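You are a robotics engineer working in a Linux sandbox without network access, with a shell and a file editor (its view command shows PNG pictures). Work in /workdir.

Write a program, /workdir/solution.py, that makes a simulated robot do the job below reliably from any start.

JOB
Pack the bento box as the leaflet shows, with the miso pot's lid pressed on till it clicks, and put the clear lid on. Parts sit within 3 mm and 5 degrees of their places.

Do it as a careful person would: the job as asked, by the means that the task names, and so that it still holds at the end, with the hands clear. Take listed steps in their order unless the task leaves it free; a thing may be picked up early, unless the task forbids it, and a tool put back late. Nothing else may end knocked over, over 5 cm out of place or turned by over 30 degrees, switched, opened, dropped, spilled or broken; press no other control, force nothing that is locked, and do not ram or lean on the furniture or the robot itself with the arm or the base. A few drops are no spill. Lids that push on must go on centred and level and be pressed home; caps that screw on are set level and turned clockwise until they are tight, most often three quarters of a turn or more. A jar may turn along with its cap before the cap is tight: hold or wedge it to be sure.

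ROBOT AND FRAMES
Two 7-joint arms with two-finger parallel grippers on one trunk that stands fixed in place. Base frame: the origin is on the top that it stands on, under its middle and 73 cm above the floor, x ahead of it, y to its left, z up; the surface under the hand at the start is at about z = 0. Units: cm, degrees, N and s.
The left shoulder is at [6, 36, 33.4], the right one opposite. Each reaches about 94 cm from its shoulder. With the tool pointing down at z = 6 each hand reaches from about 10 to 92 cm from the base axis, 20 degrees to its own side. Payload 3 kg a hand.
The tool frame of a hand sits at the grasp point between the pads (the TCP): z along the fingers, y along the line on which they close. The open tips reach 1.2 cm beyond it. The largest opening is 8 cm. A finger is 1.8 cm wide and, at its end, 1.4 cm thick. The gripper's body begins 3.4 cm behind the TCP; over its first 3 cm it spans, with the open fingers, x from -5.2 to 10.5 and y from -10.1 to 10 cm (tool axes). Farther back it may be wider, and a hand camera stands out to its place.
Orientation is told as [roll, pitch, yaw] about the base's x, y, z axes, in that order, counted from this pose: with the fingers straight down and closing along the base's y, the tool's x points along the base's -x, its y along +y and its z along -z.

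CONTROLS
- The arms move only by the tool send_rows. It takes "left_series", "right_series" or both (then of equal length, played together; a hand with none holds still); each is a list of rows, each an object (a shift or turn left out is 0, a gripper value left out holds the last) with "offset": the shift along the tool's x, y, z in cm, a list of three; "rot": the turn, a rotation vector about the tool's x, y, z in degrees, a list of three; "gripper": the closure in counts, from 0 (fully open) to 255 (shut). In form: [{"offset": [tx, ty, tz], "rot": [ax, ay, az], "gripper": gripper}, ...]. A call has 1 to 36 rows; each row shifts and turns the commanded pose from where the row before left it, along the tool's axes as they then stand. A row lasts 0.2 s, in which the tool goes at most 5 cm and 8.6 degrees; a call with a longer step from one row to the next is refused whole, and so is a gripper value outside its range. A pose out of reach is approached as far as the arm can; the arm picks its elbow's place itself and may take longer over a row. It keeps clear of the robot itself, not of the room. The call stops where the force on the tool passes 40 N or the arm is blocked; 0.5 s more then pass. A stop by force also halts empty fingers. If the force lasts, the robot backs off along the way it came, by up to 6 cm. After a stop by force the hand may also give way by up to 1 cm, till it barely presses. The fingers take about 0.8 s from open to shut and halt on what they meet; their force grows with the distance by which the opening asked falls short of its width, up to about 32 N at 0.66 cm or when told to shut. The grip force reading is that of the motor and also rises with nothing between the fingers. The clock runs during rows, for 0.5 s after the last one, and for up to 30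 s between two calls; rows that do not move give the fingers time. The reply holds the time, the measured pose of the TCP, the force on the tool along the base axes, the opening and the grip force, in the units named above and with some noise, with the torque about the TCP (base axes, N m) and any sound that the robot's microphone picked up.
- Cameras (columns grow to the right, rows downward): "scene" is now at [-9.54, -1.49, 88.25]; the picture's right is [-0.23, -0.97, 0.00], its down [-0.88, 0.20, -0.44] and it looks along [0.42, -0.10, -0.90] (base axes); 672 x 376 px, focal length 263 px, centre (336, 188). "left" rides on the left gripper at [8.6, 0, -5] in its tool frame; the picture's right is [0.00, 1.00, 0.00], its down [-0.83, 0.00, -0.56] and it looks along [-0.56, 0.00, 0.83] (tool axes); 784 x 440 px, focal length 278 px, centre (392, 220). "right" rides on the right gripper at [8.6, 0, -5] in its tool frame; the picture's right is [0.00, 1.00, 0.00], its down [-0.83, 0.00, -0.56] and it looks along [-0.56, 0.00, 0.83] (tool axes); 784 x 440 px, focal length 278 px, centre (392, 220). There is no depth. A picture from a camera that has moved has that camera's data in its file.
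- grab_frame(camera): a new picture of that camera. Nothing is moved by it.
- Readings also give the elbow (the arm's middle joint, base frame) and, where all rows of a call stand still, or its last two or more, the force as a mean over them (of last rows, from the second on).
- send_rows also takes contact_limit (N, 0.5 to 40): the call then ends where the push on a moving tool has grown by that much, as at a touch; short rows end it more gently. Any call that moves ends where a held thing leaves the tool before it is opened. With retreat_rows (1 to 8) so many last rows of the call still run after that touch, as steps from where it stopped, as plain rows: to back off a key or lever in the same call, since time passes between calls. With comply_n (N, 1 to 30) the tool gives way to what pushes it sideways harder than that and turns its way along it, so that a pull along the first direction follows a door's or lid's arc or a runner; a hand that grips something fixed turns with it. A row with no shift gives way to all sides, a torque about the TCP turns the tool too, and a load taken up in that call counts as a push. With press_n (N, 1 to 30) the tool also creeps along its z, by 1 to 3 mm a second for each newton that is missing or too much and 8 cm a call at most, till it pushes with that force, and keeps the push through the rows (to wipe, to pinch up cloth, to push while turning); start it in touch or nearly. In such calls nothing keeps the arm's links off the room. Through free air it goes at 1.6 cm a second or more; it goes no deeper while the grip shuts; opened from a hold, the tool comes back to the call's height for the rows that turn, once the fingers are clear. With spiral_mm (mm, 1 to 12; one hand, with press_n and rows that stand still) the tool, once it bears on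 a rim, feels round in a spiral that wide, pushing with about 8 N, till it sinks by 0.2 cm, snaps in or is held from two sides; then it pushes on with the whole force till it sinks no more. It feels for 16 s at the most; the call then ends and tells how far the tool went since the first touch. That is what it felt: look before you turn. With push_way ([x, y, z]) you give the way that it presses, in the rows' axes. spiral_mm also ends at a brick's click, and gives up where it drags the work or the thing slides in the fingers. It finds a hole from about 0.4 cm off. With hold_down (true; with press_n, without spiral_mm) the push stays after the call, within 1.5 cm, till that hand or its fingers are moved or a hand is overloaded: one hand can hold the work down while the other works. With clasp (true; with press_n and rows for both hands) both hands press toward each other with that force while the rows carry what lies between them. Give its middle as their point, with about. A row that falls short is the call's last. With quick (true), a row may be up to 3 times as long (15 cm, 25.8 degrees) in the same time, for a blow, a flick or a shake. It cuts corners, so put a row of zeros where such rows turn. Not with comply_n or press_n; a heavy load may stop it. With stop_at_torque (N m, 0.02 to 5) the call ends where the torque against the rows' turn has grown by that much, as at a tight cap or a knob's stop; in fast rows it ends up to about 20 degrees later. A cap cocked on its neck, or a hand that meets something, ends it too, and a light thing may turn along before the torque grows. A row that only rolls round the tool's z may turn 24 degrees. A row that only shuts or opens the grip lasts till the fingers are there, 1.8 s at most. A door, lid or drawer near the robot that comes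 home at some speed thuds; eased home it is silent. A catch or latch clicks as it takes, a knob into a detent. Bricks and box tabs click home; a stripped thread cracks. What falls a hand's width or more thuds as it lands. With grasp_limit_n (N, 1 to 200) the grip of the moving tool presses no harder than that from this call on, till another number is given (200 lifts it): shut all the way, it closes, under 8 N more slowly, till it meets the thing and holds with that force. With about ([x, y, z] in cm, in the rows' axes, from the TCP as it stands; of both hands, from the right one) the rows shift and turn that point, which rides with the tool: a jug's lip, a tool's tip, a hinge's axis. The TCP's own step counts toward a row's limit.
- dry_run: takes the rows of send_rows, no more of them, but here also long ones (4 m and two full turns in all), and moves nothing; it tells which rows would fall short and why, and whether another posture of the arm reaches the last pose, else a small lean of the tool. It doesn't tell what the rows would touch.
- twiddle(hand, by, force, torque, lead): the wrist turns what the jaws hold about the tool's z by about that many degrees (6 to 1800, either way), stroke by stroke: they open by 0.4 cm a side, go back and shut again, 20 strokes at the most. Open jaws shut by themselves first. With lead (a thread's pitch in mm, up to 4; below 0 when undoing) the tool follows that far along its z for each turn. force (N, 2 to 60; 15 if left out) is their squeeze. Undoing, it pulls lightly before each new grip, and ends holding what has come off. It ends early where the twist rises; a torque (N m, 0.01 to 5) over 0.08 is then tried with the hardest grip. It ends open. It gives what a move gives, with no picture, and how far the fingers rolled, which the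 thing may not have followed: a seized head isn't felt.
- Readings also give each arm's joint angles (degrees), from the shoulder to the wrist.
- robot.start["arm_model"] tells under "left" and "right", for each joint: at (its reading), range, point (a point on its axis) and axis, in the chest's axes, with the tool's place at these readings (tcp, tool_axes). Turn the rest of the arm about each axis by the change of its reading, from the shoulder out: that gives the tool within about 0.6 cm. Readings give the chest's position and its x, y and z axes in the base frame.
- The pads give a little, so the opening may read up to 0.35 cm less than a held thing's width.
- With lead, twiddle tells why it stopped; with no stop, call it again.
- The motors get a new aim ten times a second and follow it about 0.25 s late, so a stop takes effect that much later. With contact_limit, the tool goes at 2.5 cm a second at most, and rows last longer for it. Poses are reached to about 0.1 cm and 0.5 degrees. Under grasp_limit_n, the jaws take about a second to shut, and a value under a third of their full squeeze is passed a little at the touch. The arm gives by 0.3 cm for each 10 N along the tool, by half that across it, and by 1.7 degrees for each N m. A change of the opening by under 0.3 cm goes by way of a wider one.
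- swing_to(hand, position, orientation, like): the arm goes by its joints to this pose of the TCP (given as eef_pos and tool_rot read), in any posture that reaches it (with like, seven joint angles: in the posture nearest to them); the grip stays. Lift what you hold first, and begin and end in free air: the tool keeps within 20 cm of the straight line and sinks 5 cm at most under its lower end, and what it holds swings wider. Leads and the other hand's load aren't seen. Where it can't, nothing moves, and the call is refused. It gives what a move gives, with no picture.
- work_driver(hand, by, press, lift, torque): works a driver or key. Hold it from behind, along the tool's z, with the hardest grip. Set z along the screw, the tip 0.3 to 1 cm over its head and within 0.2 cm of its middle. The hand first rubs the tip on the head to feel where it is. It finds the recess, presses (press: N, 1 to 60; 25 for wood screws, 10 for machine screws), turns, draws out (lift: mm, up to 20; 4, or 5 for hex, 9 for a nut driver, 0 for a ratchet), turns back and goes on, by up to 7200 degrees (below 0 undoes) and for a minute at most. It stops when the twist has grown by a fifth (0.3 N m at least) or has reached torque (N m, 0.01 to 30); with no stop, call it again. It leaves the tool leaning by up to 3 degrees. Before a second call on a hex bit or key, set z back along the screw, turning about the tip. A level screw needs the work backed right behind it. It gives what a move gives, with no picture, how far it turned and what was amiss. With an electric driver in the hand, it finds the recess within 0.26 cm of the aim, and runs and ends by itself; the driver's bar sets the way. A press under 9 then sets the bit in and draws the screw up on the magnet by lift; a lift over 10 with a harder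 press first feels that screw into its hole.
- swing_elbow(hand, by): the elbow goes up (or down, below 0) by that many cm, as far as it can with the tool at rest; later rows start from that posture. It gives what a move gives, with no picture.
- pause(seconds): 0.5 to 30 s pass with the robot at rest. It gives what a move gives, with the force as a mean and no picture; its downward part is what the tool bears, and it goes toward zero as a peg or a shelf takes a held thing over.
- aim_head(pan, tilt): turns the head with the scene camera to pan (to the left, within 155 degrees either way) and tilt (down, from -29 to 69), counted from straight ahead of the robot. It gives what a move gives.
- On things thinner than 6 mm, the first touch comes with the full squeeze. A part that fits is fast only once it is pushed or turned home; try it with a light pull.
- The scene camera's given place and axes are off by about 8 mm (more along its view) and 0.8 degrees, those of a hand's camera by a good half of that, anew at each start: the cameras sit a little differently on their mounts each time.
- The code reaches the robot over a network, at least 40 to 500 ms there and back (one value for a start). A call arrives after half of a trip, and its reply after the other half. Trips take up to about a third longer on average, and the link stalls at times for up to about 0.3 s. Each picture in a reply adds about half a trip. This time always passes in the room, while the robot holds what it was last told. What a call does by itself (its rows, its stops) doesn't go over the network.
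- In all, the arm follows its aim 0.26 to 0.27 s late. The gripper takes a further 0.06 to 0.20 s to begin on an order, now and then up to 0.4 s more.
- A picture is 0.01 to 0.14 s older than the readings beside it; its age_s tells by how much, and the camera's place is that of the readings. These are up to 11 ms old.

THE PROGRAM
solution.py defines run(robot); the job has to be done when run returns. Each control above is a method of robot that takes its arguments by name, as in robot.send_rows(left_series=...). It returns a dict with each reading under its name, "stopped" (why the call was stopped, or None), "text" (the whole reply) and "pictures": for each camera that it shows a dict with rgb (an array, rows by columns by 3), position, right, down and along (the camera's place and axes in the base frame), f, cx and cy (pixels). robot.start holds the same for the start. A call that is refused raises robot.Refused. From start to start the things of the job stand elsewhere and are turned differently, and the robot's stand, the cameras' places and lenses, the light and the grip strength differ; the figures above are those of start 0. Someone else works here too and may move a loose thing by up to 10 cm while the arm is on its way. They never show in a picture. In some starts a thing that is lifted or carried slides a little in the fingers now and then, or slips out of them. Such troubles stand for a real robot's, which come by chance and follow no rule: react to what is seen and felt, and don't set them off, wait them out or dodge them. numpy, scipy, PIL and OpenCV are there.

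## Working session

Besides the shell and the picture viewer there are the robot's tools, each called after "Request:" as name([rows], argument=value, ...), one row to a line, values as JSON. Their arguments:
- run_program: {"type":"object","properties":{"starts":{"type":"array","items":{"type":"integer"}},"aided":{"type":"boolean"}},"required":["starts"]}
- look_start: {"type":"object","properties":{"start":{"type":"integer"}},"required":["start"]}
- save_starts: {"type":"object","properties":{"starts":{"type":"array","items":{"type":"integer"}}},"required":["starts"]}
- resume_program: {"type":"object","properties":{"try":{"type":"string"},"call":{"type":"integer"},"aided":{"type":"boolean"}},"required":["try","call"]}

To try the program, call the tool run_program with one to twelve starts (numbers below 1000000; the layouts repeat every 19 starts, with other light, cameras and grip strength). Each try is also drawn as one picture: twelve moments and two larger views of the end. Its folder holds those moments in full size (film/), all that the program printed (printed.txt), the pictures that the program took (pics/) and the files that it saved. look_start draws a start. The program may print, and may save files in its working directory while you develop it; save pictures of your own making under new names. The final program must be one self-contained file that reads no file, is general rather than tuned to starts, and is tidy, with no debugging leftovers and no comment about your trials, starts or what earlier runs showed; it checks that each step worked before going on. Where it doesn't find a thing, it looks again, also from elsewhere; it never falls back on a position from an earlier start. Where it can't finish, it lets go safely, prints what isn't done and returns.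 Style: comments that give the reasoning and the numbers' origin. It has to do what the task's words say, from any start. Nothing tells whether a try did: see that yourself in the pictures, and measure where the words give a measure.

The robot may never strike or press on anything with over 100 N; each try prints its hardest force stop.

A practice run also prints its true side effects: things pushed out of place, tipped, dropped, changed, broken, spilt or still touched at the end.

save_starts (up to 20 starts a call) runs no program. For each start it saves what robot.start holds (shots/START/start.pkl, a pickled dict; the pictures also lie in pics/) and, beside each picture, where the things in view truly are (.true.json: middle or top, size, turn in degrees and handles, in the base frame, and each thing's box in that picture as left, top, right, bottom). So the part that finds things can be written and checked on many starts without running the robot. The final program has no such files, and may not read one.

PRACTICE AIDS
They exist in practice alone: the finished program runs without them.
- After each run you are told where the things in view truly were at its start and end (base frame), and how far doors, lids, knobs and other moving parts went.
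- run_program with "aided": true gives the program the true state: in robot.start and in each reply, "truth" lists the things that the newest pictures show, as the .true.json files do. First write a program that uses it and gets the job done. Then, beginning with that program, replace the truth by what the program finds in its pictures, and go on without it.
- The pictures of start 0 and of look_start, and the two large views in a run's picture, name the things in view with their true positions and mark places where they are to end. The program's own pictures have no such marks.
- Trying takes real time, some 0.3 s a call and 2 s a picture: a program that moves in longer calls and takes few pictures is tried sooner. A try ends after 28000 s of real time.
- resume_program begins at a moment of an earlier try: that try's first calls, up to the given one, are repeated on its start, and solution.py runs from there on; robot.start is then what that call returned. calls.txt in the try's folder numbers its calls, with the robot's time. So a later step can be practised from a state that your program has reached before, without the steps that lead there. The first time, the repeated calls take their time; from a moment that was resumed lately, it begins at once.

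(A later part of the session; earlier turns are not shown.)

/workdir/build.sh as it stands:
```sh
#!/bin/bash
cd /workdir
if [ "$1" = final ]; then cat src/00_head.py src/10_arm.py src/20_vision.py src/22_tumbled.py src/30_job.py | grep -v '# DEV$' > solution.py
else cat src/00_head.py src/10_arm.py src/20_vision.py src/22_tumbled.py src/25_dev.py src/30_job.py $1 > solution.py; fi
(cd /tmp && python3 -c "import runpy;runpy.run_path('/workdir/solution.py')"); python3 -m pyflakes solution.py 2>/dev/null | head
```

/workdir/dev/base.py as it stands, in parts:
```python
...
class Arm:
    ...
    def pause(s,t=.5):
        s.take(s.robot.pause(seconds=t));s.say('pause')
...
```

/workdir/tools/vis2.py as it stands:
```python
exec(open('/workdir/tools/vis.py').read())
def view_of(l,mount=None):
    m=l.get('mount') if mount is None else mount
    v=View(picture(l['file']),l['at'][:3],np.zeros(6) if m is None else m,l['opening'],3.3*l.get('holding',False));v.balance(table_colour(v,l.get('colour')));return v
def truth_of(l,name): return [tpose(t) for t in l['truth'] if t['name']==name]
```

```bash
cd /workdir; cp solution.py /tmp/solution_safe_046.py; ls runs/046_start119 runs/046_start119/film; ls runs/046_start119/pics | wc -l; sed -n '470,560p' runs/046_start119/calls.txt | cut -c1-200; grep -n -i "force\|stop" runs/046_start117/calls.txt | head
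```

```text
runs/046_start119:
calls.txt
film
film.png
pics
printed.txt
solution.py

runs/046_start119/film:
00_0s.png
01_38s.png
02_102s.png
03_145s.png
04_228s.png
05_323s.png
06_500s.png
07_687s.png
08_852s.png
09_1000s.png
10_1237s.png
11_1398s.png
512
470 859.3 s send_rows
471 859.6 s grab_frame
472 865.1 s send_rows
473 867.4 s swing_to
474 870.7 s send_rows
475 871.0 s grab_frame
476 874.4 s send_rows
477 874.8 s grab_frame
478 876.4 s send_rows
479 876.6 s grab_frame
480 878.9 s send_rows
481 879.1 s grab_frame
482 881.3 s send_rows
483 881.6 s grab_frame
484 889.3 s send_rows
485 889.6 s grab_frame
486 893.0 s send_rows
487 893.2 s grab_frame
488 894.8 s send_rows
489 895.1 s grab_frame
490 897.4 s send_rows
491 897.7 s grab_frame
492 899.9 s send_rows
493 900.2 s grab_frame
494 907.2 s send_rows
495 907.5 s grab_frame
496 911.0 s send_rows
497 911.3 s grab_frame
498 912.9 s send_rows
499 913.1 s grab_frame
500 915.4 s send_rows
501 915.8 s grab_frame
502 918.1 s send_rows
503 918.4 s grab_frame
504 925.2 s send_rows
505 925.6 s grab_frame
506 929.1 s send_rows
507 929.4 s grab_frame
508 931.0 s send_rows
509 931.3 s grab_frame
510 933.5 s send_rows
511 933.9 s grab_frame
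512 936.2 s send_rows
513 936.5 s grab_frame
514 943.7 s send_rows
515 944.0 s grab_frame
516 947.4 s send_rows
517 947.7 s grab_frame
518 949.3 s send_rows
519 949.5 s grab_frame
520 952.0 s send_rows
521 952.3 s grab_frame
522 954.5 s send_rows
523 954.8 s grab_frame
524 958.9 s send_rows
525 961.0 s swing_to
526 964.1 s send_rows
527 964.4 s grab_frame
528 967.8 s send_rows
529 968.1 s grab_frame
530 969.7 s send_rows
531 970.0 s grab_frame
532 972.1 s send_rows
533 972.4 s grab_frame
534 974.6 s send_rows
535 974.9 s grab_frame
536 981.5 s send_rows
537 981.9 s grab_frame
538 985.4 s send_rows
539 985.7 s grab_frame
540 987.3 s send_rows
541 987.7 s grab_frame
542 989.9 s send_rows
543 990.2 s grab_frame
544 992.4 s send_rows
545 992.7 s grab_frame
546 999.8 s send_rows
547 1000.1 s grab_frame
548 1003.5 s send_rows
549 1003.8 s grab_frame
550 1005.5 s send_rows
551 1005.8 s grab_frame
552 1008.1 s send_rows
553 1008.4 s grab_frame
554 1010.6 s send_rows
555 1010.9 s grab_frame
556 1018.5 s send_rows
557 1018.8 s grab_frame
558 1022.2 s send_rows
559 1022.5 s grab_frame
560 1024.1 s send_rows
```

View /workdir/runs/046_start119/film.png

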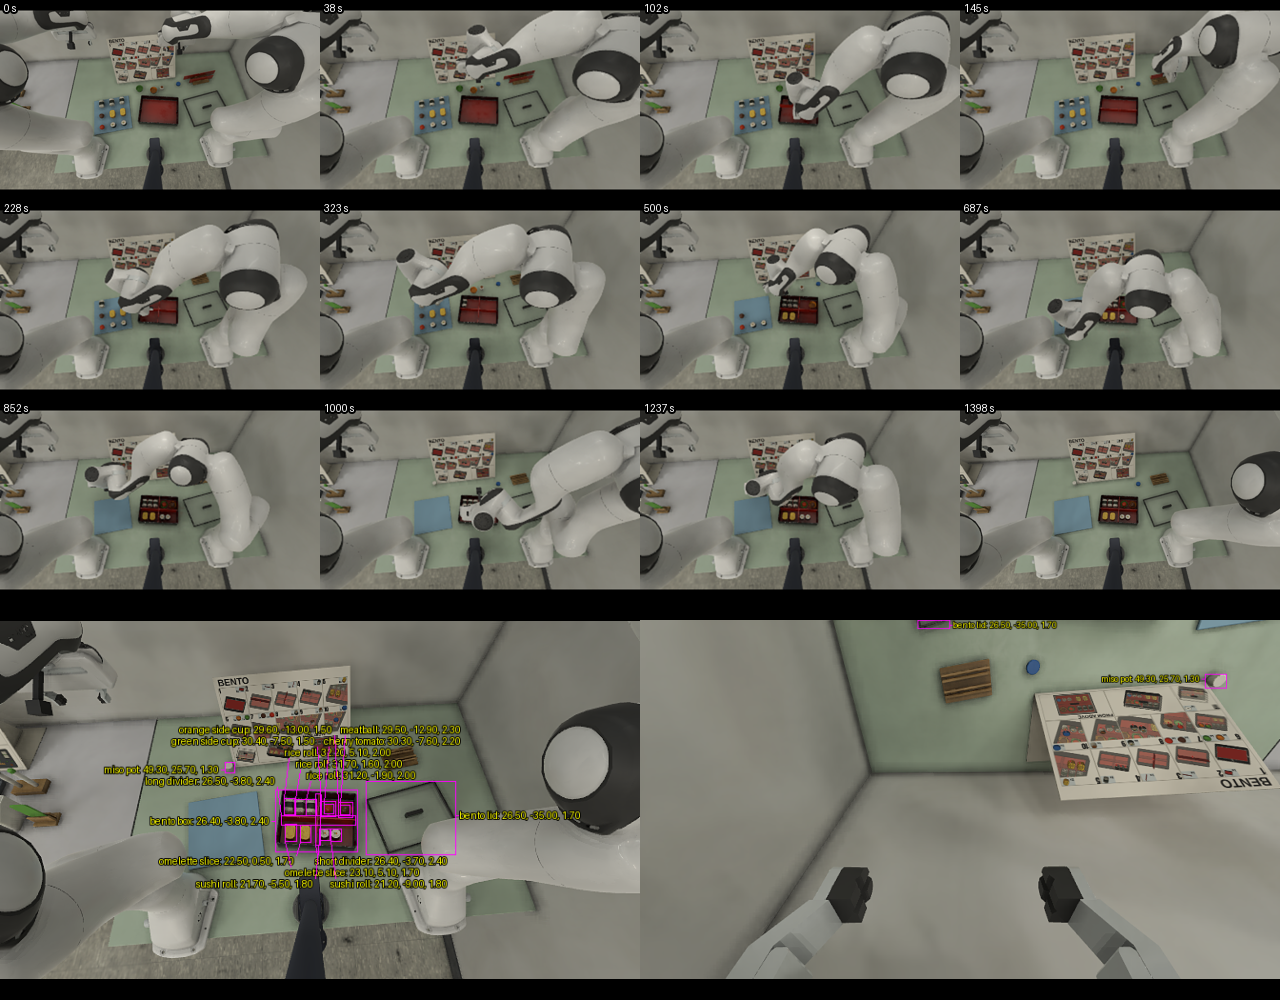

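```bash
cd /workdir; ls runs/046_start119/pics | grep png | sed -n '95,135p' | tr '\n' ' '; sed -n '395,470p' runs/046_start119/calls.txt | tr '\n' ';'; cat tools/mont.py; head -c 600 runs/046_start119/pics/$(ls runs/046_start119/pics | grep json | tail -1)
```

```text
460_left.png 462_left.png 466_left.png 473_left.png 476_left.png 478_left.png 480_left.png 482_left.png 484_left.png 486_left.png 488_left.png 490_left.png 494_left.png 506_right.png 508_right.png 510_right.png 512_right.png 514_right.png 517_right.png 519_right.png 521_right.png 523_right.png 527_right.png 529_right.png 531_right.png 533_right.png 535_right.png 537_right.png 539_right.png 541_right.png 544_right.png 546_right.png 548_right.png 550_right.png 552_right.png 554_right.png 556_right.png 558_right.png 560_right.png 562_right.png 564_right.png 395 713.8 s send_rows;396 714.1 s grab_frame;397 715.7 s send_rows;398 716.0 s grab_frame;399 717.4 s send_rows;400 718.9 s swing_to;401 721.8 s swing_to;402 726.4 s send_rows;403 726.7 s grab_frame;404 729.6 s send_rows;405 729.9 s grab_frame;406 732.2 s send_rows;407 732.5 s grab_frame;408 736.6 s send_rows;409 736.9 s grab_frame;410 740.9 s send_rows;411 741.2 s grab_frame;412 743.7 s send_rows;413 744.0 s grab_frame;414 744.6 s dry_run;415 747.6 s swing_to;416 750.5 s send_rows;417 750.8 s grab_frame;418 753.2 s send_rows;419 755.0 s send_rows;420 757.3 s send_rows;421 760.7 s send_rows;422 762.1 s send_rows;423 764.3 s send_rows;424 764.6 s grab_frame;425 766.7 s send_rows;426 767.0 s grab_frame;427 768.6 s send_rows;428 768.9 s grab_frame;429 771.1 s send_rows;430 771.4 s grab_frame;431 773.5 s send_rows;432 773.8 s grab_frame;433 778.8 s send_rows;434 779.1 s grab_frame;435 780.7 s send_rows;436 781.1 s grab_frame;437 783.3 s send_rows;438 783.6 s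 grab_frame;439 785.7 s send_rows;440 786.0 s grab_frame;441 791.5 s send_rows;442 793.2 s swing_to;443 797.7 s send_rows;444 798.0 s grab_frame;445 807.3 s swing_to;446 807.6 s dry_run;447 811.6 s send_rows;448 813.6 s send_rows;449 815.6 s send_rows;450 818.0 s send_rows;451 822.0 s send_rows;452 827.3 s send_rows;453 828.6 s send_rows;454 831.9 s send_rows;455 832.3 s grab_frame;456 838.1 s send_rows;457 838.4 s grab_frame;458 839.9 s send_rows;459 840.2 s grab_frame;460 842.4 s send_rows;461 842.7 s grab_frame;462 844.6 s send_rows;463 844.9 s grab_frame;464 851.6 s send_rows;465 851.9 s grab_frame;466 853.5 s send_rows;467 853.7 s grab_frame;468 856.0 s send_rows;469 856.3 s grab_frame;470 859.3 s send_rows;import sys, cv2, numpy as np
def mont(imgs, cols):
    h=max(i.shape[0] for i in imgs); w=max(i.shape[1] for i in imgs)
    rows=(len(imgs)+cols-1)//cols
    M=np.zeros((rows*h,cols*w,3),np.uint8)
    for k,i in enumerate(imgs):
        r,c=divmod(k,cols); M[r*h:r*h+i.shape[0],c*w:c*w+i.shape[1]]=i
    return M
if __name__=='__main__':
    out=sys.argv[1]; cols=int(sys.argv[2]); sc=float(sys.argv[3])
    ims=[]
    for f in sys.argv[4:]:
        i=cv2.imread(f); i=cv2.resize(i,None,fx=sc,fy=sc,interpolation=cv2.INTER_CUBIC if sc>1 else cv2.INTER_AREA)
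        cv2.putText(i,f[-40:],(3,12),0,0.4,(0,255,255),1); ims.append(i)
    cv2.imwrite(out,mont(ims,cols))
{"position": [45.35, 34.9, 18.01], "right": [0.0012, -1.0, 0.0018], "down": [-0.9993, -0.0011, 0.0371], "along": [-0.0371, -0.0019, -0.9993], "f": 278.5, "cx": 392.0, "cy": 220.0, "age_s": 0.022}
```

```bash
cd /workdir/runs/046_start119/pics; ls | grep png | tr '\n' ' ' | cut -c1-1500; cat ../calls.txt | awk '$4=="grab_frame"{n++; print n, $1}' | tr '\n' ';' | cut -c500-1100
```

```text
000_left.png 000_right.png 000_scene.png 005_right.png 007_right.png 010_right.png 012_right.png 015_right.png 017_right.png 020_right.png 023_right.png 027_right.png 030_right.png 032_right.png 036_right.png 041_right.png 045_right.png 053_right.png 082_right.png 085_right.png 092_right.png 117_right.png 126_right.png 133_right.png 135_right.png 138_right.png 148_right.png 150_right.png 152_right.png 154_right.png 156_right.png 159_right.png 161_right.png 163_right.png 165_right.png 170_right.png 185_right.png 187_right.png 194_right.png 196_right.png 198_right.png 204_right.png 206_right.png 208_right.png 211_right.png 218_right.png 229_right.png 231_right.png 234_right.png 241_right.png 247_right.png 249_right.png 252_right.png 259_right.png 269_right.png 272_right.png 275_right.png 281_right.png 289_right.png 291_right.png 294_right.png 300_right.png 303_right.png 311_right.png 313_right.png 316_right.png 323_right.png 330_right.png 332_right.png 338_right.png 345_right.png 353_right.png 355_right.png 359_right.png 362_right.png 378_right.png 384_right.png 393_right.png 395_right.png 403_right.png 405_right.png 408_right.png 415_right.png 422_right.png 424_right.png 427_right.png 434_right.png 436_right.png 444_right.png 446_right.png 452_left.png 454_left.png 456_left.png 458_left.png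 460_left.png 462_left.png 466_left.png 473_left.png 476_left.png 478_left.png 480_left.png 482_left.png 484_left.png 486_left.png 488_left.png 490_left.png 494_left.png 506_right.png 508_ri
9;77 357;78 359;79 362;80 368;81 375;82 377;83 380;84 386;85 388;86 396;87 398;88 403;89 405;90 407;91 409;92 411;93 413;94 417;95 424;96 426;97 428;98 430;99 432;100 434;101 436;102 438;103 440;104 444;105 455;106 457;107 459;108 461;109 463;110 465;111 467;112 469;113 471;114 475;115 477;116 479;117 481;118 483;119 485;120 487;121 489;122 491;123 493;124 495;125 497;126 499;127 501;128 503;129 505;130 507;131 509;132 511;133 513;134 515;135 517;136 519;137 521;138 523;139 527;140 529;141 531;142 533;143 535;144 537;145 539;146 541;147 543;148 545;149 547;150 549;151 551;152 553;153 555;154 55
```

```bash
cd /workdir/runs/046_start119/pics; python3 /workdir/tools/mont.py /workdir/view/m.png 4 0.5 444_right.png 446_right.png 452_left.png 462_left.png 466_left.png 473_left.png 476_left.png 478_left.png 480_left.png 482_left.png 484_left.png 486_left.png 488_left.png 490_left.png 494_left.png 506_right.png 508_right.png 510_right.png 512_right.png 514_right.png 517_right.png 519_right.png 521_right.png 523_right.png
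```

```text
(no output)
```

View /workdir/view/m.png

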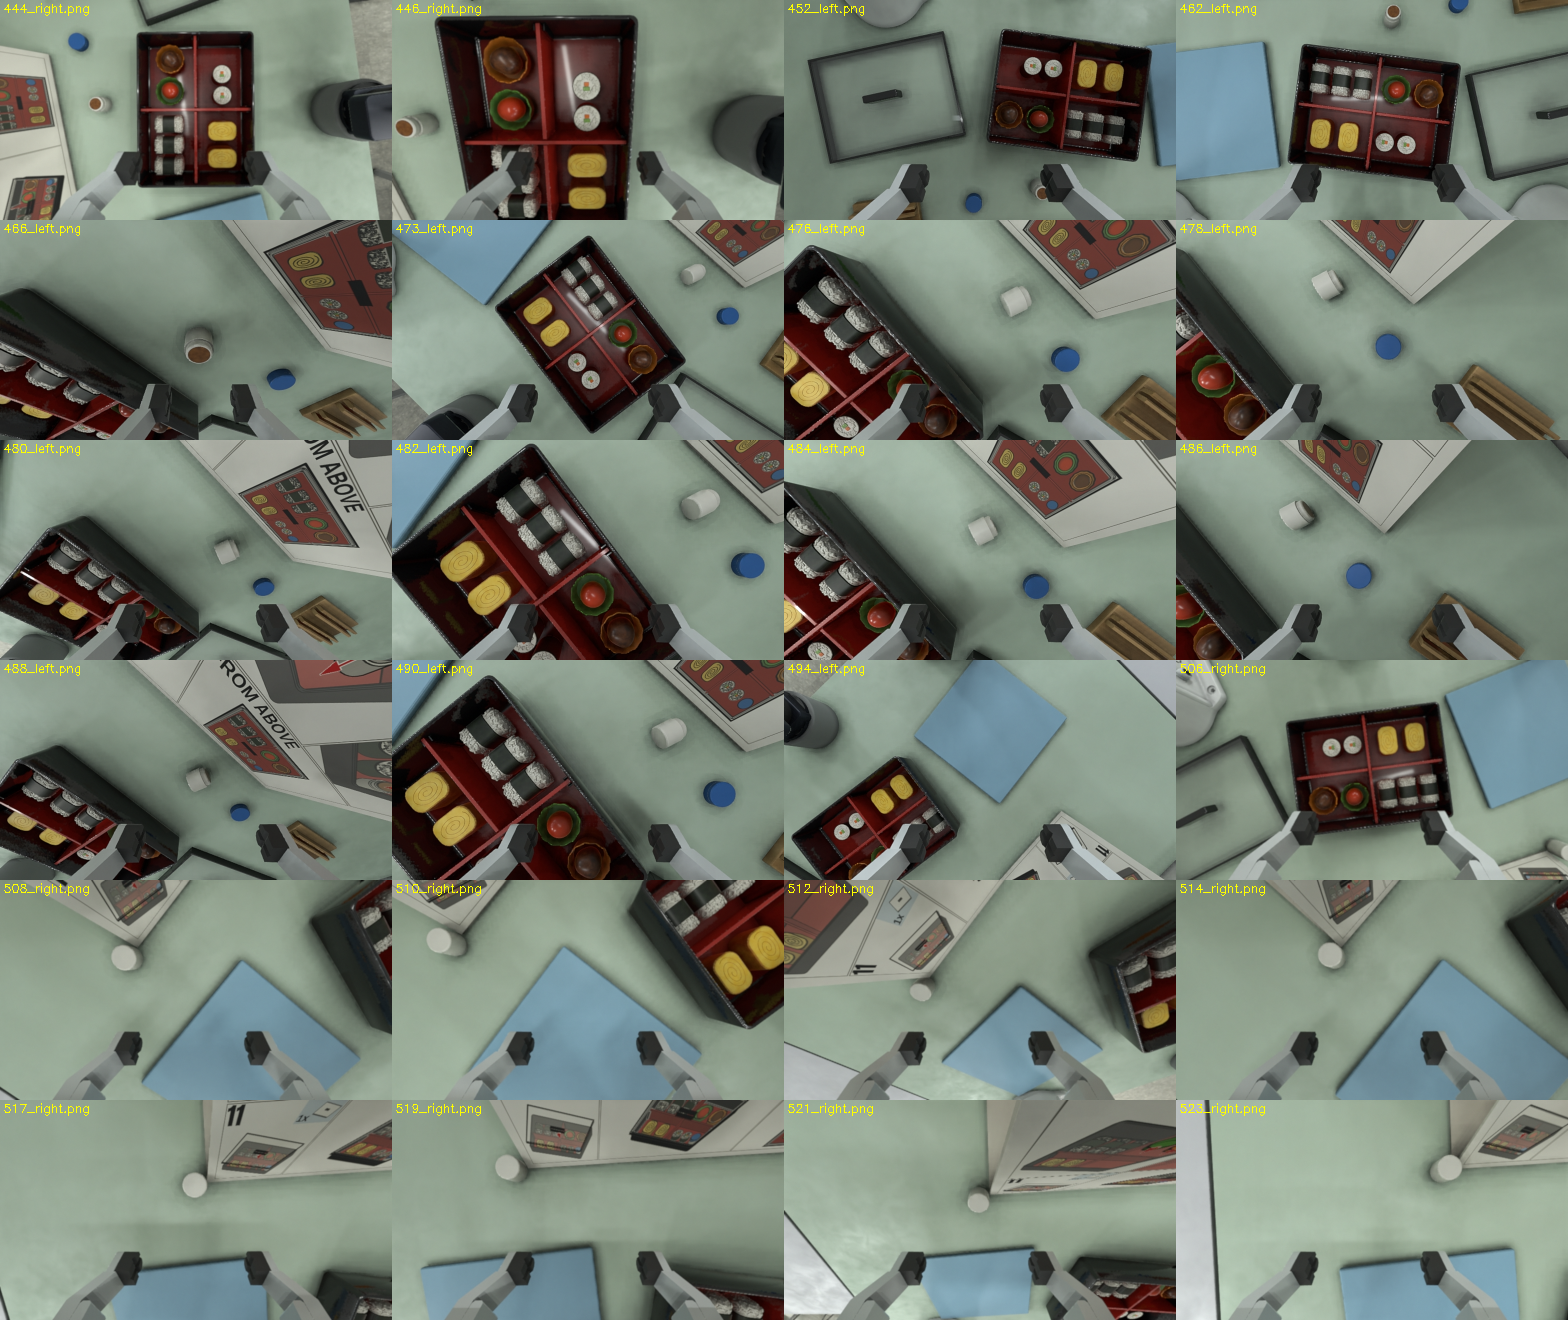

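```bash
cd /workdir/runs/046_start117/pics; python3 /workdir/tools/mont.py /workdir/view/m.png 8 0.25 $(ls | grep png | sed -n '36,140p'); ls | grep -c png
```

```text
159
```

View /workdir/view/m.png

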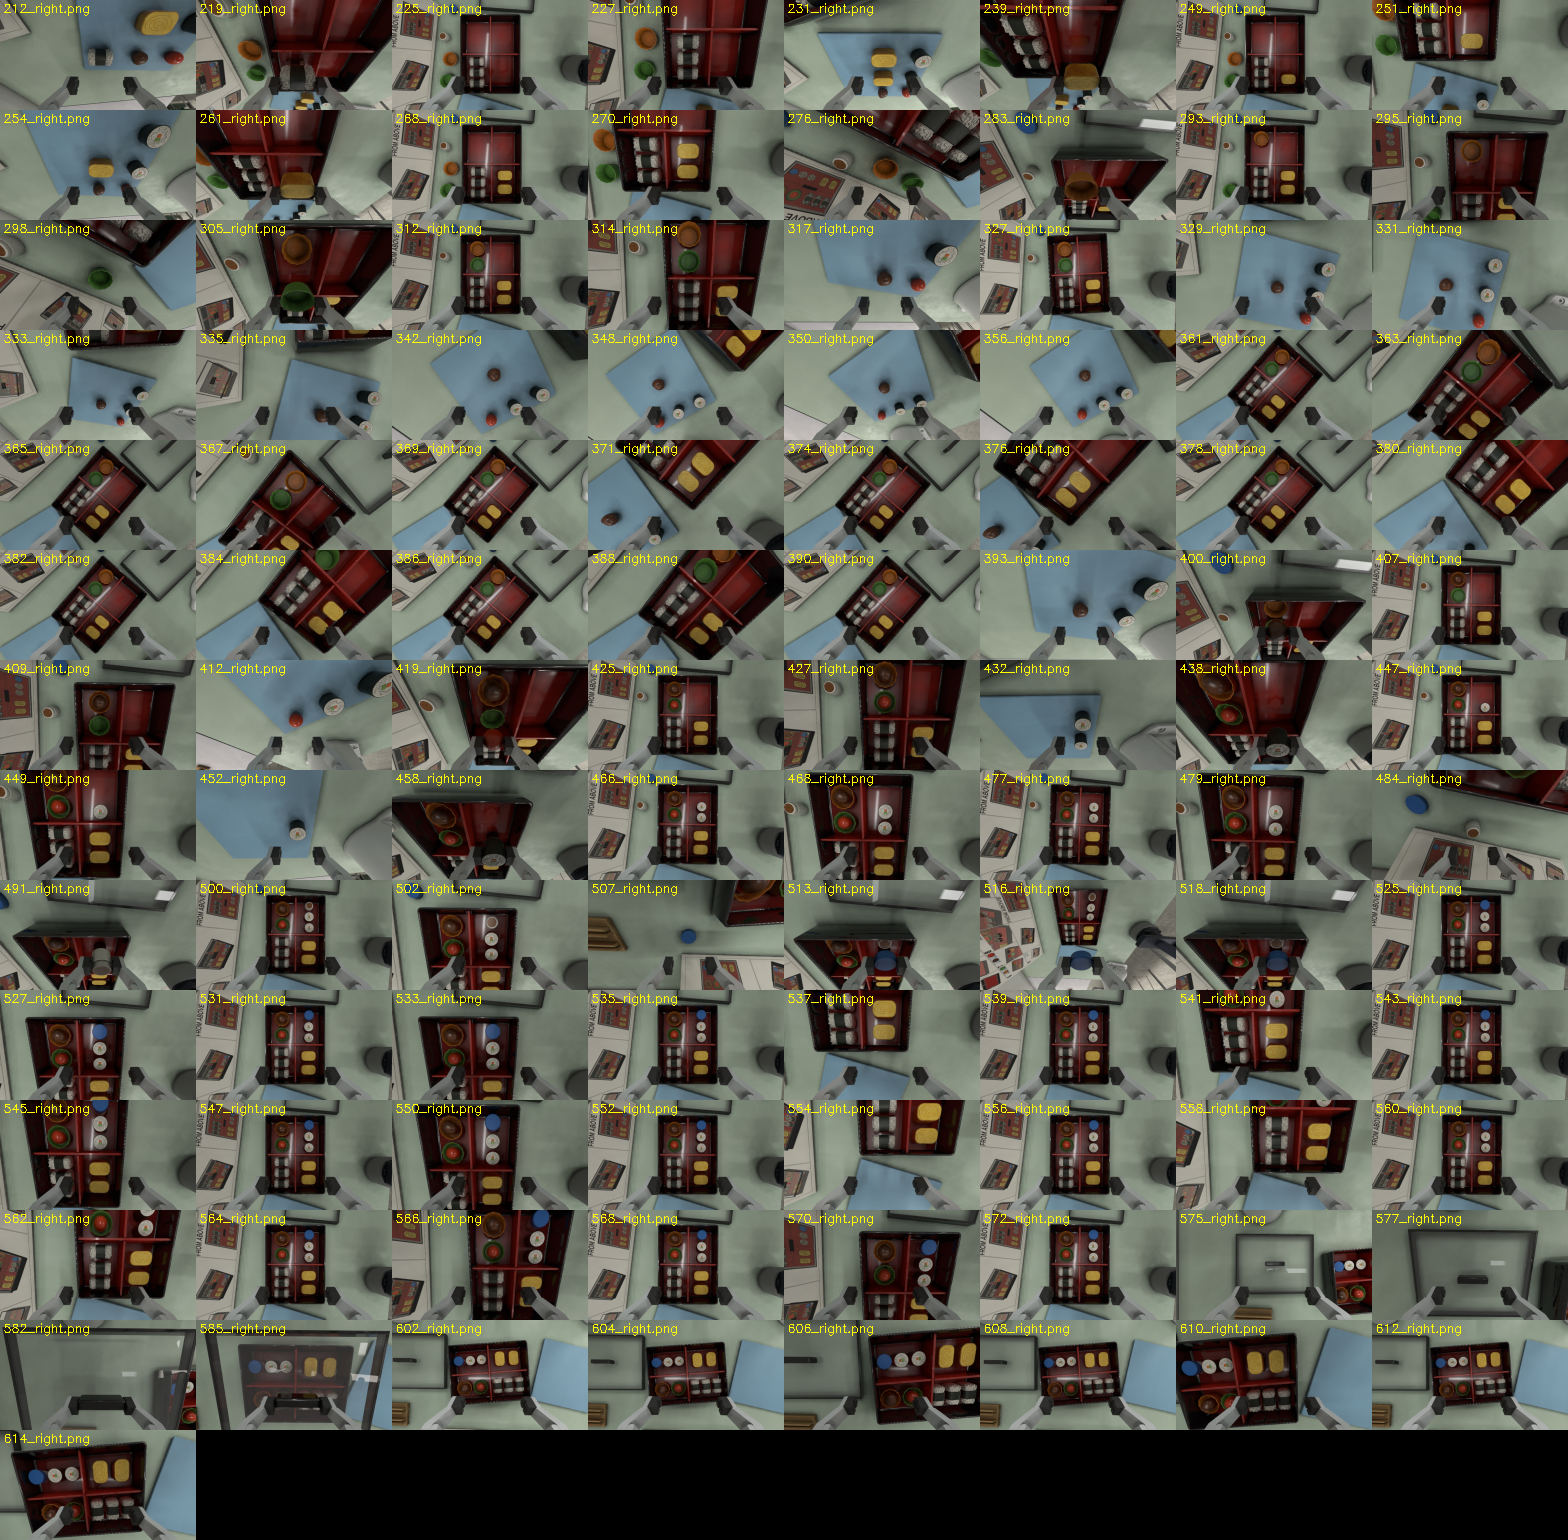

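```bash
cd /workdir/runs/046_start117; awk '{printf "%s %.1f %s; ", $1, $2-p, substr($4,1,4); p=$2} NR%12==0{print ""}' calls.txt | sed -n '42,60p'; cd pics; ls | grep png | tail -22 | tr '\n' ' '; python3 /workdir/tools/mont.py /workdir/view/m.png 2 1 582_right.png 585_right.png 602_right.png $(ls | grep png | tail -1)
```

```text
493 1.4 send; 494 0.2 grab; 495 1.5 send; 496 0.2 grab; 497 1.5 send; 498 0.2 grab; 499 1.6 send; 500 0.2 grab; 501 1.5 send; 502 0.2 grab; 503 1.6 send; 504 0.2 grab; 
505 1.7 send; 506 0.2 grab; 507 1.9 send; 508 0.2 grab; 509 1.4 send; 510 0.3 grab; 511 1.5 send; 512 0.2 grab; 513 1.6 send; 514 0.2 grab; 515 1.4 send; 516 0.3 grab; 
517 1.4 send; 518 0.3 grab; 519 1.5 send; 520 0.2 grab; 521 1.4 send; 522 0.2 grab; 523 1.6 send; 524 0.2 grab; 525 0.4 dry_; 526 3.7 send; 527 0.3 grab; 528 1.5 send; 
529 0.2 grab; 530 2.1 send; 531 1.7 send; 532 1.8 send; 533 4.3 send; 534 0.2 grab; 535 5.1 send; 536 0.2 grab; 537 2.0 send; 538 2.4 send; 539 2.1 send; 540 1.7 send; 
541 1.7 send; 542 1.5 send; 543 1.0 send; 544 1.2 send; 545 3.1 send; 546 2.2 send; 547 0.9 send; 548 0.9 send; 549 2.4 send; 550 1.1 send; 551 1.5 send; 552 2.7 send; 
553 0.1 grab; 554 1.1 send; 555 0.2 grab; 556 1.7 send; 557 0.2 grab; 558 1.8 send; 559 0.2 grab; 560 1.5 send; 561 0.2 grab; 562 1.4 send; 563 0.3 grab; 564 1.4 send; 
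565 0.2 grab; 566 1.5 send; 567 0.2 grab; 568 1.4 send; 569 0.3 grab; 570 1.5 send; 571 0.2 grab; 572 1.5 send; 573 0.2 grab; 574 1.5 send; 575 0.2 grab; 576 1.6 send; 
577 0.2 grab; 578 1.7 send; 579 0.2 grab; 580 1.5 send; 581 0.1 grab; 582 1.6 send; 583 0.2 grab; 584 1.5 send; 585 0.2 grab; 586 1.5 send; 587 0.2 grab; 588 1.4 send; 
589 0.2 grab; 590 1.5 send; 591 0.2 grab; 592 1.7 send; 593 0.2 grab; 594 1.7 send; 595 0.2 grab; 596 0.3 dry_; 597 2.5 send; 598 0.2 grab; 599 1.5 send; 600 0.2 grab; 
601 2.1 send; 602 1.5 send; 603 1.8 send; 604 4.4 send; 605 0.2 grab; 606 5.1 send; 607 0.2 grab; 608 1.8 send; 609 2.3 send; 610 2.4 send; 611 1.8 send; 612 1.7 send; 
613 1.1 send; 614 1.5 send; 615 1.3 send; 616 1.1 send; 617 1.4 send; 618 0.9 send; 619 2.4 send; 620 1.4 send; 621 1.1 send; 622 1.2 send; 623 2.9 swin; 610_right.png 612_right.png 614_right.png 616_right.png 618_right.png 621_right.png 623_right.png 625_right.png 627_right.png 629_right.png 631_right.png 633_right.png 635_right.png 637_right.png 639_right.png 641_right.png 643_right.png 645_right.png 648_right.png 650_right.png 655_right.png 657_right.png 
```

View /workdir/view/m.png

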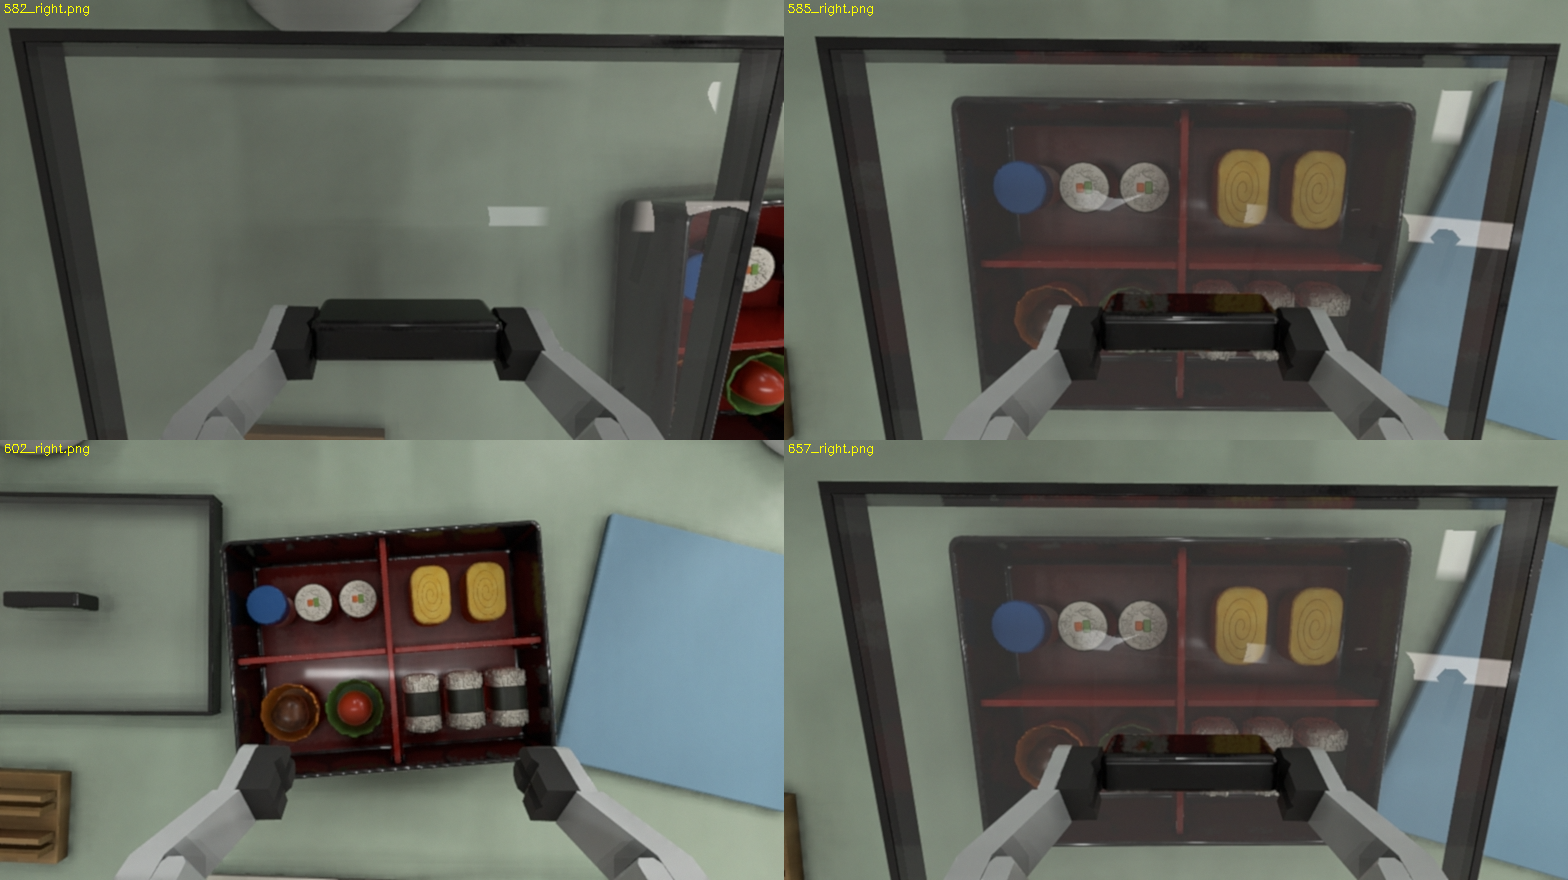

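```bash
cd /workdir; grep -l "passed its limit" runs/04[0-5]*/notes.txt; grep -h "passed its limit" runs/04[0-5]*/trace.txt | cut -c1-260 | head; cat > solution.py <<'EOF'
def run(robot):
    print(robot.pause(seconds=0.5)['text'][-700:])
EOF
```

```text
runs/044_start32/notes.txt
74 t153 send_ r slot_in/release/open_to n1 at [25.8 -4.   5.5  7.5 -0.6  0. ] e [-0.01 -0.01  0.01  0.14 -0.1  -0.16] o1.43 F [ 0.   0.1 -0.4] J [ 60  12  -2 159  -1   9  52] stopped in row 1 (right hand): the force on the tool passed its limit at 40 N (the re
```

Request:
resume_program(try="046_start117", call=536)

```text
start 117: the program ran to its end; ended at 821 s after 1 calls; force stops 0; side effects: bb lid is still touched; picture: runs/047_start117/film.png
truly, at the start (base frame, cm): bento box middle [30.7, -3.3, 2.4], turned -86.0 degrees; long divider middle [47.6, -39.0, 2.9], turned -93.0 degrees; short divider middle [44.0, -38.9, 2.9], turned -93.0 degrees; rice roll middle [40.5, 29.1, 2.3], turned -103.0 degrees; rice roll middle [39.0, 22.7, 2.3], turned -103.0 degrees; rice roll middle [37.6, 16.4, 2.3], turned -103.0 degrees; omelette slice middle [31.0, 24.6, 2.0], turned -103.0 degrees; omelette slice middle [29.6, 18.3, 2.0], turned -103.0 degrees; sushi roll middle [23.9, 26.2, 2.1], turned -103.0 degrees; sushi roll middle [22.5, 19.9, 2.1], turned -103.0 degrees; cherry tomato middle [25.5, 32.8, 2.1], turned -103.0 degrees; meatball middle [32.6, 31.1, 2.2], turned -103.0 degrees; green side cup middle [45.7, 7.0, 1.0], turned -93.0 degrees; orange side cup middle [45.1, -0.6, 1.0], turned -87.0 degrees; miso pot middle [47.7, -8.2, 1.3], turned -91.0 degrees; bento lid middle [26.8, -31.9, 1.7], turned -90.0 degrees
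truly, at the end (base frame, cm): bento box middle [31.4, -3.2, 2.4], turned -86.0 degrees; long divider middle [31.3, -3.2, 2.4], turned -86.0 degrees; short divider middle [31.3, -3.2, 2.4], turned -176.0 degrees; rice roll middle [35.6, -0.5, 2.0], turned -86.0 degrees; rice roll middle [35.3, 3.1, 2.0], turned -85.0 degrees; rice roll middle [35.1, 6.7, 2.0], turned -86.0 degrees; omelette slice middle [26.6, 0.1, 1.7], turned -86.0 degrees; omelette slice middle [26.3, 4.7, 1.7], turned -86.0 degrees; sushi roll middle [27.4, -9.5, 1.8], turned -83.0 degrees; sushi roll middle [27.0, -5.8, 1.8], turned -86.0 degrees; meatball middle [36.5, -11.6, 2.3], turned -99.0 degrees; green side cup middle [36.0, -6.1, 1.5], turned -29.0 degrees; orange side cup middle [36.5, -11.5, 1.5], turned -23.0 degrees; miso pot middle [27.7, -13.1, 1.8], turned -12.0 degrees; bento lid middle [31.3, -3.2, 10.0], turned -85.0 degrees; pot lid middle [27.7, -13.1, 3.1], turned -153.0 degrees
eft_wrist_force: [-0.6, -0.4, -0.4]
left_mean force: [0.06, -0.01, 0.18]
left_torque: [0.01, 0.0, -0.01]
left_opening: 7.98
left_gripper_force: 0.1
left_joint angles: [-14.3, -33.7, -1.0, 138.2, -0.5, 75.6, -15.0]
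left_elbow: [-4.4, 33.54, 64.22]
right_eef_pos: [31.63, -3.16, 11.81]
right_tool_rot: [0.0, 25.3, 4.7]
right_wrist_force: [-0.4, -0.1, -1.9]
right_mean force: [0.14, -0.08, -2.0]
right_torque: [0.03, 0.0, 0.01]
right_opening: 5.95
right_gripper_force: 40.6
right_joint angles: [44.9, 10.4, 1.8, 139.6, 21.1, 51.4, 25.6]
right_elbow: [15.26, -26.08, 62.71]
chest position: [-0.01, -0.0, 33.41]
chest axes: [[1.0, 0.0, 0.0], [0.0, 1.0, 0.0], [0.0, 0.0, 1.0]]
head pan, tilt: [-17.6, 56.4]
```

```bash
cd /workdir; grep -h -B3 -A2 "passed its limit" runs/044_start32/trace.txt | cut -c1-420; cat > solution.py <<'EOF'
def run(robot):
    print([l for l in robot.start['text'].split('\n') if not l.startswith(('left','chest','head'))])
EOF
```

```text
71 t148 send_ r slot_in/reach/feel_to n3 at [25.8 -3.9  7.8  7.6 -0.2  0. ] e [-0.14  0.04  0.15  0.17  0.3  -0.16] o0.33 F [ 0.4 -0.8  0.3] J [ 54   7   3 160  -2  14  52] 
72 t150 send_ r slot_in/reach/feel_to n5 at [25.9 -3.9  6.2  7.5 -0.6  0. ] e [-0.02  0.03  0.08  0.15  0.1  -0.16] o0.33 F [ 0.  -0.5  0. ] J [ 60  10  -2 159  -1  10  52] 
73 t152 send_ r put_in/slot_in/feel_to n3 at [25.8 -3.9  5.6  7.5 -0.6  0. ] e [-0.01  0.01  0.07  0.14 -0.1  -0.16] o0.33 F [ 0.3 -0.3  0.3] J [ 60  11  -2 159  -1   9  52] 
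74 t153 send_ r slot_in/release/open_to n1 at [25.8 -4.   5.5  7.5 -0.6  0. ] e [-0.01 -0.01  0.01  0.14 -0.1  -0.16] o1.43 F [ 0.   0.1 -0.4] J [ 60  12  -2 159  -1   9  52] stopped in row 1 (right hand): the force on the tool passed its limit at 40 N (the readings are from after the stop)
75 t154 send_ r slot_in/release/rise n2 at [25.9 -3.9  8.5  7.5 -0.6  0. ] e [ 0.05  0.07 -0.03  0.    0.    0.  ] o1.43 F [ 1.2 -0.2 -0.1] J [ 60   5  -2 160  -2  14  52] 
76 t156 send_ r put_in/slot_in/press n1 at [25.8 -3.9  8.5  7.5 -0.6  0. ] e [ 0.05  0.02 -0.08  0.    0.    0.  ] o0.00 F [-0.2  0.2  0.7] J [ 60   5  -2 160  -1  14  52] 
```

Request:
resume_program(try="046_start117", call=543)

```text
start 117: the program ran to its end; ended at 832 s after 0 calls; force stops 0; side effects: bb lid is still touched; picture: runs/048_start117/film.png
truly, at the start (base frame, cm): bento box middle [30.7, -3.3, 2.4], turned -86.0 degrees; long divider middle [47.6, -39.0, 2.9], turned -93.0 degrees; short divider middle [44.0, -38.9, 2.9], turned -93.0 degrees; rice roll middle [40.5, 29.1, 2.3], turned -103.0 degrees; rice roll middle [39.0, 22.7, 2.3], turned -103.0 degrees; rice roll middle [37.6, 16.4, 2.3], turned -103.0 degrees; omelette slice middle [31.0, 24.6, 2.0], turned -103.0 degrees; omelette slice middle [29.6, 18.3, 2.0], turned -103.0 degrees; sushi roll middle [23.9, 26.2, 2.1], turned -103.0 degrees; sushi roll middle [22.5, 19.9, 2.1], turned -103.0 degrees; cherry tomato middle [25.5, 32.8, 2.1], turned -103.0 degrees; meatball middle [32.6, 31.1, 2.2], turned -103.0 degrees; green side cup middle [45.7, 7.0, 1.0], turned -93.0 degrees; orange side cup middle [45.1, -0.6, 1.0], turned -87.0 degrees; miso pot middle [47.7, -8.2, 1.3], turned -91.0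 degrees; bento lid middle [26.8, -31.9, 1.7], turned -90.0 degrees
truly, at the end (base frame, cm): bento box middle [31.0, -3.8, 2.4], turned -85.0 degrees; long divider middle [30.9, -3.7, 2.4], turned -85.0 degrees; short divider middle [30.9, -3.8, 2.4], turned -176.0 degrees; rice roll middle [35.2, -1.1, 2.0], turned -86.0 degrees; rice roll middle [34.9, 2.6, 2.0], turned -85.0 degrees; rice roll middle [34.7, 6.1, 2.0], turned -86.0 degrees; omelette slice middle [26.2, -0.4, 1.7], turned -86.0 degrees; omelette slice middle [25.9, 4.2, 1.7], turned -86.0 degrees; sushi roll middle [27.0, -10.0, 1.8], turned -83.0 degrees; sushi roll middle [26.7, -6.4, 1.8], turned -86.0 degrees; cherry tomato middle [35.7, -6.7, 2.2], turned -144.0 degrees; meatball middle [36.1, -12.1, 2.3], turned -99.0 degrees; green side cup middle [35.7, -6.7, 1.5], turned -29.0 degrees; orange side cup middle [36.1, -12.1, 1.5], turned -22.0 degrees; miso pot middle [27.3, -13.7, 1.8], turned -12.0 degrees; bento lid middle [30.9, -3.8, 5.5], turned -85.0 degrees
['clock: 832.1', 'right_eef_pos: [31.25, -3.8, 7.28]', 'right_tool_rot: [0.1, 25.2, 4.6]', 'right_wrist_force: [0.7, -1.0, -1.5]', 'right_torque: [0.03, -0.02, 0.0]', 'right_opening: 5.98', 'right_gripper_force: 40.8', 'right_joint angles: [47.4, 16.2, -0.3, 140.4, 24.2, 45.1, 22.1]', 'right_elbow: [17.41, -23.54, 61.34]', "right joints allow a turn about the tool's z of: [100.0, -290.0]", "stopped in row 2 (right hand): the force on the tool changed by as much as was asked; the commanded pose now lies on the row's line, as far along as the tool got"]
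```

```bash
cd /workdir; ./build.sh; cat /tmp/t2.py; cat tools/drops.py | head -60; grep -h leaflet runs/045*/notes.txt | head -14; cat tools/rec.sh
```

```text
import runpy,numpy as np,pickle,os,re,glob,time,sys
os.chdir('/tmp')
M=runpy.run_path('/workdir/solution.py');globals().update({k:v for k,v in M.items() if k[:2]!='__'})
class R: start=pickle.load(open(glob.glob('/workdir/shots/*/start.pkl')[0],'rb'))
PARTS={p.name:p for p,_ in LEAFLET}
def load(run,k):
    run='/workdir/runs/'+run
    L=pickle.load(open(run+'/log.pkl','rb'));l=L[k] if isinstance(k,int) else k(L)
    P=Packer(R);P.box=l['box'];P.things=[Thing(PARTS[n],p) for n,p in l['things']];P.arm=P.arms['right']
    first=[x for x in L if len(x['things'])==16][0]
    for t in P.things:
        if t.part in DIVIDERS: t.home=[p for n,p in first['things'] if n==t.part.name][0]
        if not t.tumbled and covers(BOX,P.box,t.pose):
            for part,place in LEAFLET:
                if part is t.part and apart(compose(P.box,np.array(place,float)),t.pose)<.6: t.place=np.array(place,float)
    m=[x for x in open(run+'/notes.txt') if x.startswith('leaflet')][-1]
    for a in P.arms.values(): a.leaflet=np.array(re.search(r'\[(.*?)\]',m)[1].split(),float)
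    return P
if __name__=='__main__':
    P=load('041_start32',lambda L:[x for x in L if len(x['things'])==16][0])
    t=[t for t in P.things if t.part is LONG_DIVIDER][0]
    t0=time.time();w=sorted(P.direct_ways(t,compose(P.box,np.array([0,0,.5,0]))),key=lambda w:P.effort(*w))
    print([(x[0].arm.side,x[0].tool,round(P.effort(*x))) for x in w[:3] if P.effort(*x)<1e9],time.time()-t0)
    for run,part in (('041_start34',TOMATO),('041_start35',MEATBALL),('041_start36',ORANGE_CUP)):
        P=load(run,-1);t=[t for t in P.things if t.part is part][0]
        print(run,relative(P.box,t.pose),[(o.part.name,relative(P.box,o.pose)[:2]) for o in P.neighbours(t)],[p.name for p,_ in P.pending()][:2])
        t0=time.time();w=sorted(P.drags(t),key=lambda w:P.effort(*w))
        print(len(w),[(x[0].arm.side,x[0].tool,(x[1]-x[0].tool)[:2],round(P.effort(*x))) for x in w[:2] if P.effort(*x)<1e9],time.time()-t0)
        t0=time.time();print('grips',[len(list(P.any_grips(a,t) if t.tumbled else P.grips(a,t,(0,-10,-18,-25,-31,15,30,40),part.bite))) for a in P.arms.values()],time.time()-t0)
        for o in P.neighbours(t): print('  ',o.part.name,[(g.tool[2:],g.opening) for g in P.grips(P.arm,o,(0,),o.part.bite)][:2])
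exec(open('/workdir/tools/vis2.py').read())
import glob,os
def drops(pattern):
    out=[]
    for d in sorted(glob.glob('/workdir/runs/'+pattern)):
        r=os.path.basename(d);L=runlog(r)
        for i,l in enumerate(L):
            if l['tag'].startswith('search:') and i+4<len(L) and L[i+4]['tag'].startswith('round:'):
                name=l['tag'][7:];known=[p for n,p in l['things'] if n==name]
                c=[t for t in L[i+1]['truth'] if t['name']==name and all(apart(t['centre'],p)>1 for p in known)]
                cam=view_of(L[i+1]).position if 0 else L[i+1]['at'][:3]+tool_axes(*L[i+1]['at'][3:])@CAMERA_MOUNT
                t=min(c,key=lambda t:apart(t['centre'],cam)) if c else None
                out.append(dict(run=r,i=i,name=name,search=l,round=L[i+1:i+5],truth=t,spot=np.array(t['centre']) if t else np.r_[cam[:2],1]))
    return out
def crops(d,half=4.0,size=150,extra=None):
    ims=[]
    for l in d['round']:
        v=view_of(l);u=v.project(d['spot']);h=int(half*v.focal/np.linalg.norm(v.position-d['spot']));k=size/(2*h)
        im=np.clip(v.rgb*200,0,255).astype(np.uint8)[:,:,::-1]
        M=np.array([[k,0,size/2-k*u[0]],[0,k,size/2-k*u[1]]]);im=cv2.warpAffine(im,M,(size,size),flags=cv2.INTER_CUBIC)
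        if extra is not None:
            for p in extra(v): cv2.circle(im,tuple(np.round(M@np.r_[p,1]).astype(int)),0,(255,0,255),-1)
        ims.append(im)
    im=np.hstack(ims)
    cv2.putText(im,'%s %d %s'%(d['run'][4:].replace('start',''),d['i'],'t%d'%d['truth']['tilt'] if d['truth'] else ''),(2,12),0,0.42,(0,255,255),1)
    return im
def sheet(ims,cols=2,name='view/a.png'):
    ims=ims+[0*ims[0]]*(-len(ims)%cols)
    cv2.imwrite('/workdir/'+name,np.vstack([np.hstack(ims[i:i+cols]) for i in range(0,len(ims),cols)]))
def known_of(l):
    K=[Thing(BOX,l['box'])]
    for n,p in l['things']:
        part=PARTS[n];c=[t for t in l['truth'] if t['name']==n and apart(t['centre'],p)<1.5]
        if c and c[0]['tilt']<5: p=tpose(c[0])
        K.append(Thing(part,p))
    return K
def centre(part,pose): return placed(pose,[0,0,part.size[2]/2])
def mesh_px(v,part,pose):
    out=[]
    for rings,_ in SOLIDS[part]:
        P=rings.reshape(-1,3)
        if part.size[0]<10:
            Q,_=outline(v,pose,P);out.append(v.project(placed(pose,Q)));out.append(v.project(placed(pose,rings[-3])))
        else: out.append(v.project(placed(pose,P)))
    return np.vstack(out)
import re
def known_all(run,l):
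    m=[x for x in open('/workdir/runs/'+run+'/notes.txt') if x.startswith('leaflet')][-1]
    return known_of(l)+[Thing(SHEET,np.array(re.search(r'\[(.*?)\]',m)[1].split(),float))]
   [pic 7 call 18 t 30 find_leaflet]
leaflet [ 51.96   4.17   0.   -89.91] 0.92 1.0593786
   [pic 7 call 18 t 30 find_leaflet]
leaflet [ 55.33  -4.28   0.   -90.44] 1.00 1.0895169
   [pic 7 call 18 t 29 find_leaflet]
leaflet [ 54.11  -3.73   0.   -91.54] 1.00 1.0970962
   [pic 7 call 18 t 29 find_leaflet]
leaflet [ 54.62  -0.09   0.   -91.61] 1.00 1.1043979
   [pic 7 call 18 t 31 find_leaflet]
leaflet [ 54.11  10.47   0.   -90.2 ] 1.00 1.086551
   [pic 7 call 18 t 34 find_leaflet]
leaflet [ 55.03  -5.05   0.   -90.83] 1.00 1.1050731
   [pic 7 call 18 t 26 find_leaflet]
leaflet [ 53.42   4.39   0.   -85.19] 0.74 1.0894374
#!/bin/bash
# the story of each mishap in a run
grep -E "BRING|RIGHTING|FIND|LOST|LIES|examine|DRAG|search|MISSED|PUT BACK|BLOCKED|   found|HAND OVER|INJECT|REVIEW|NO NUDGE" /workdir/runs/$1/notes.txt | awk '/^BRING/{ if (n>0) printf "%s", buf; buf=$0 "\n"; n=($0 ~ /fetch|rescue/); next} {buf=buf $0 "\n"; if ($0 !~ /REVIEW/) n++} END{ if (n>0) printf "%s", buf}' | sed -E 's/ +/ /g' | cut -c1-${2:-190}
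```

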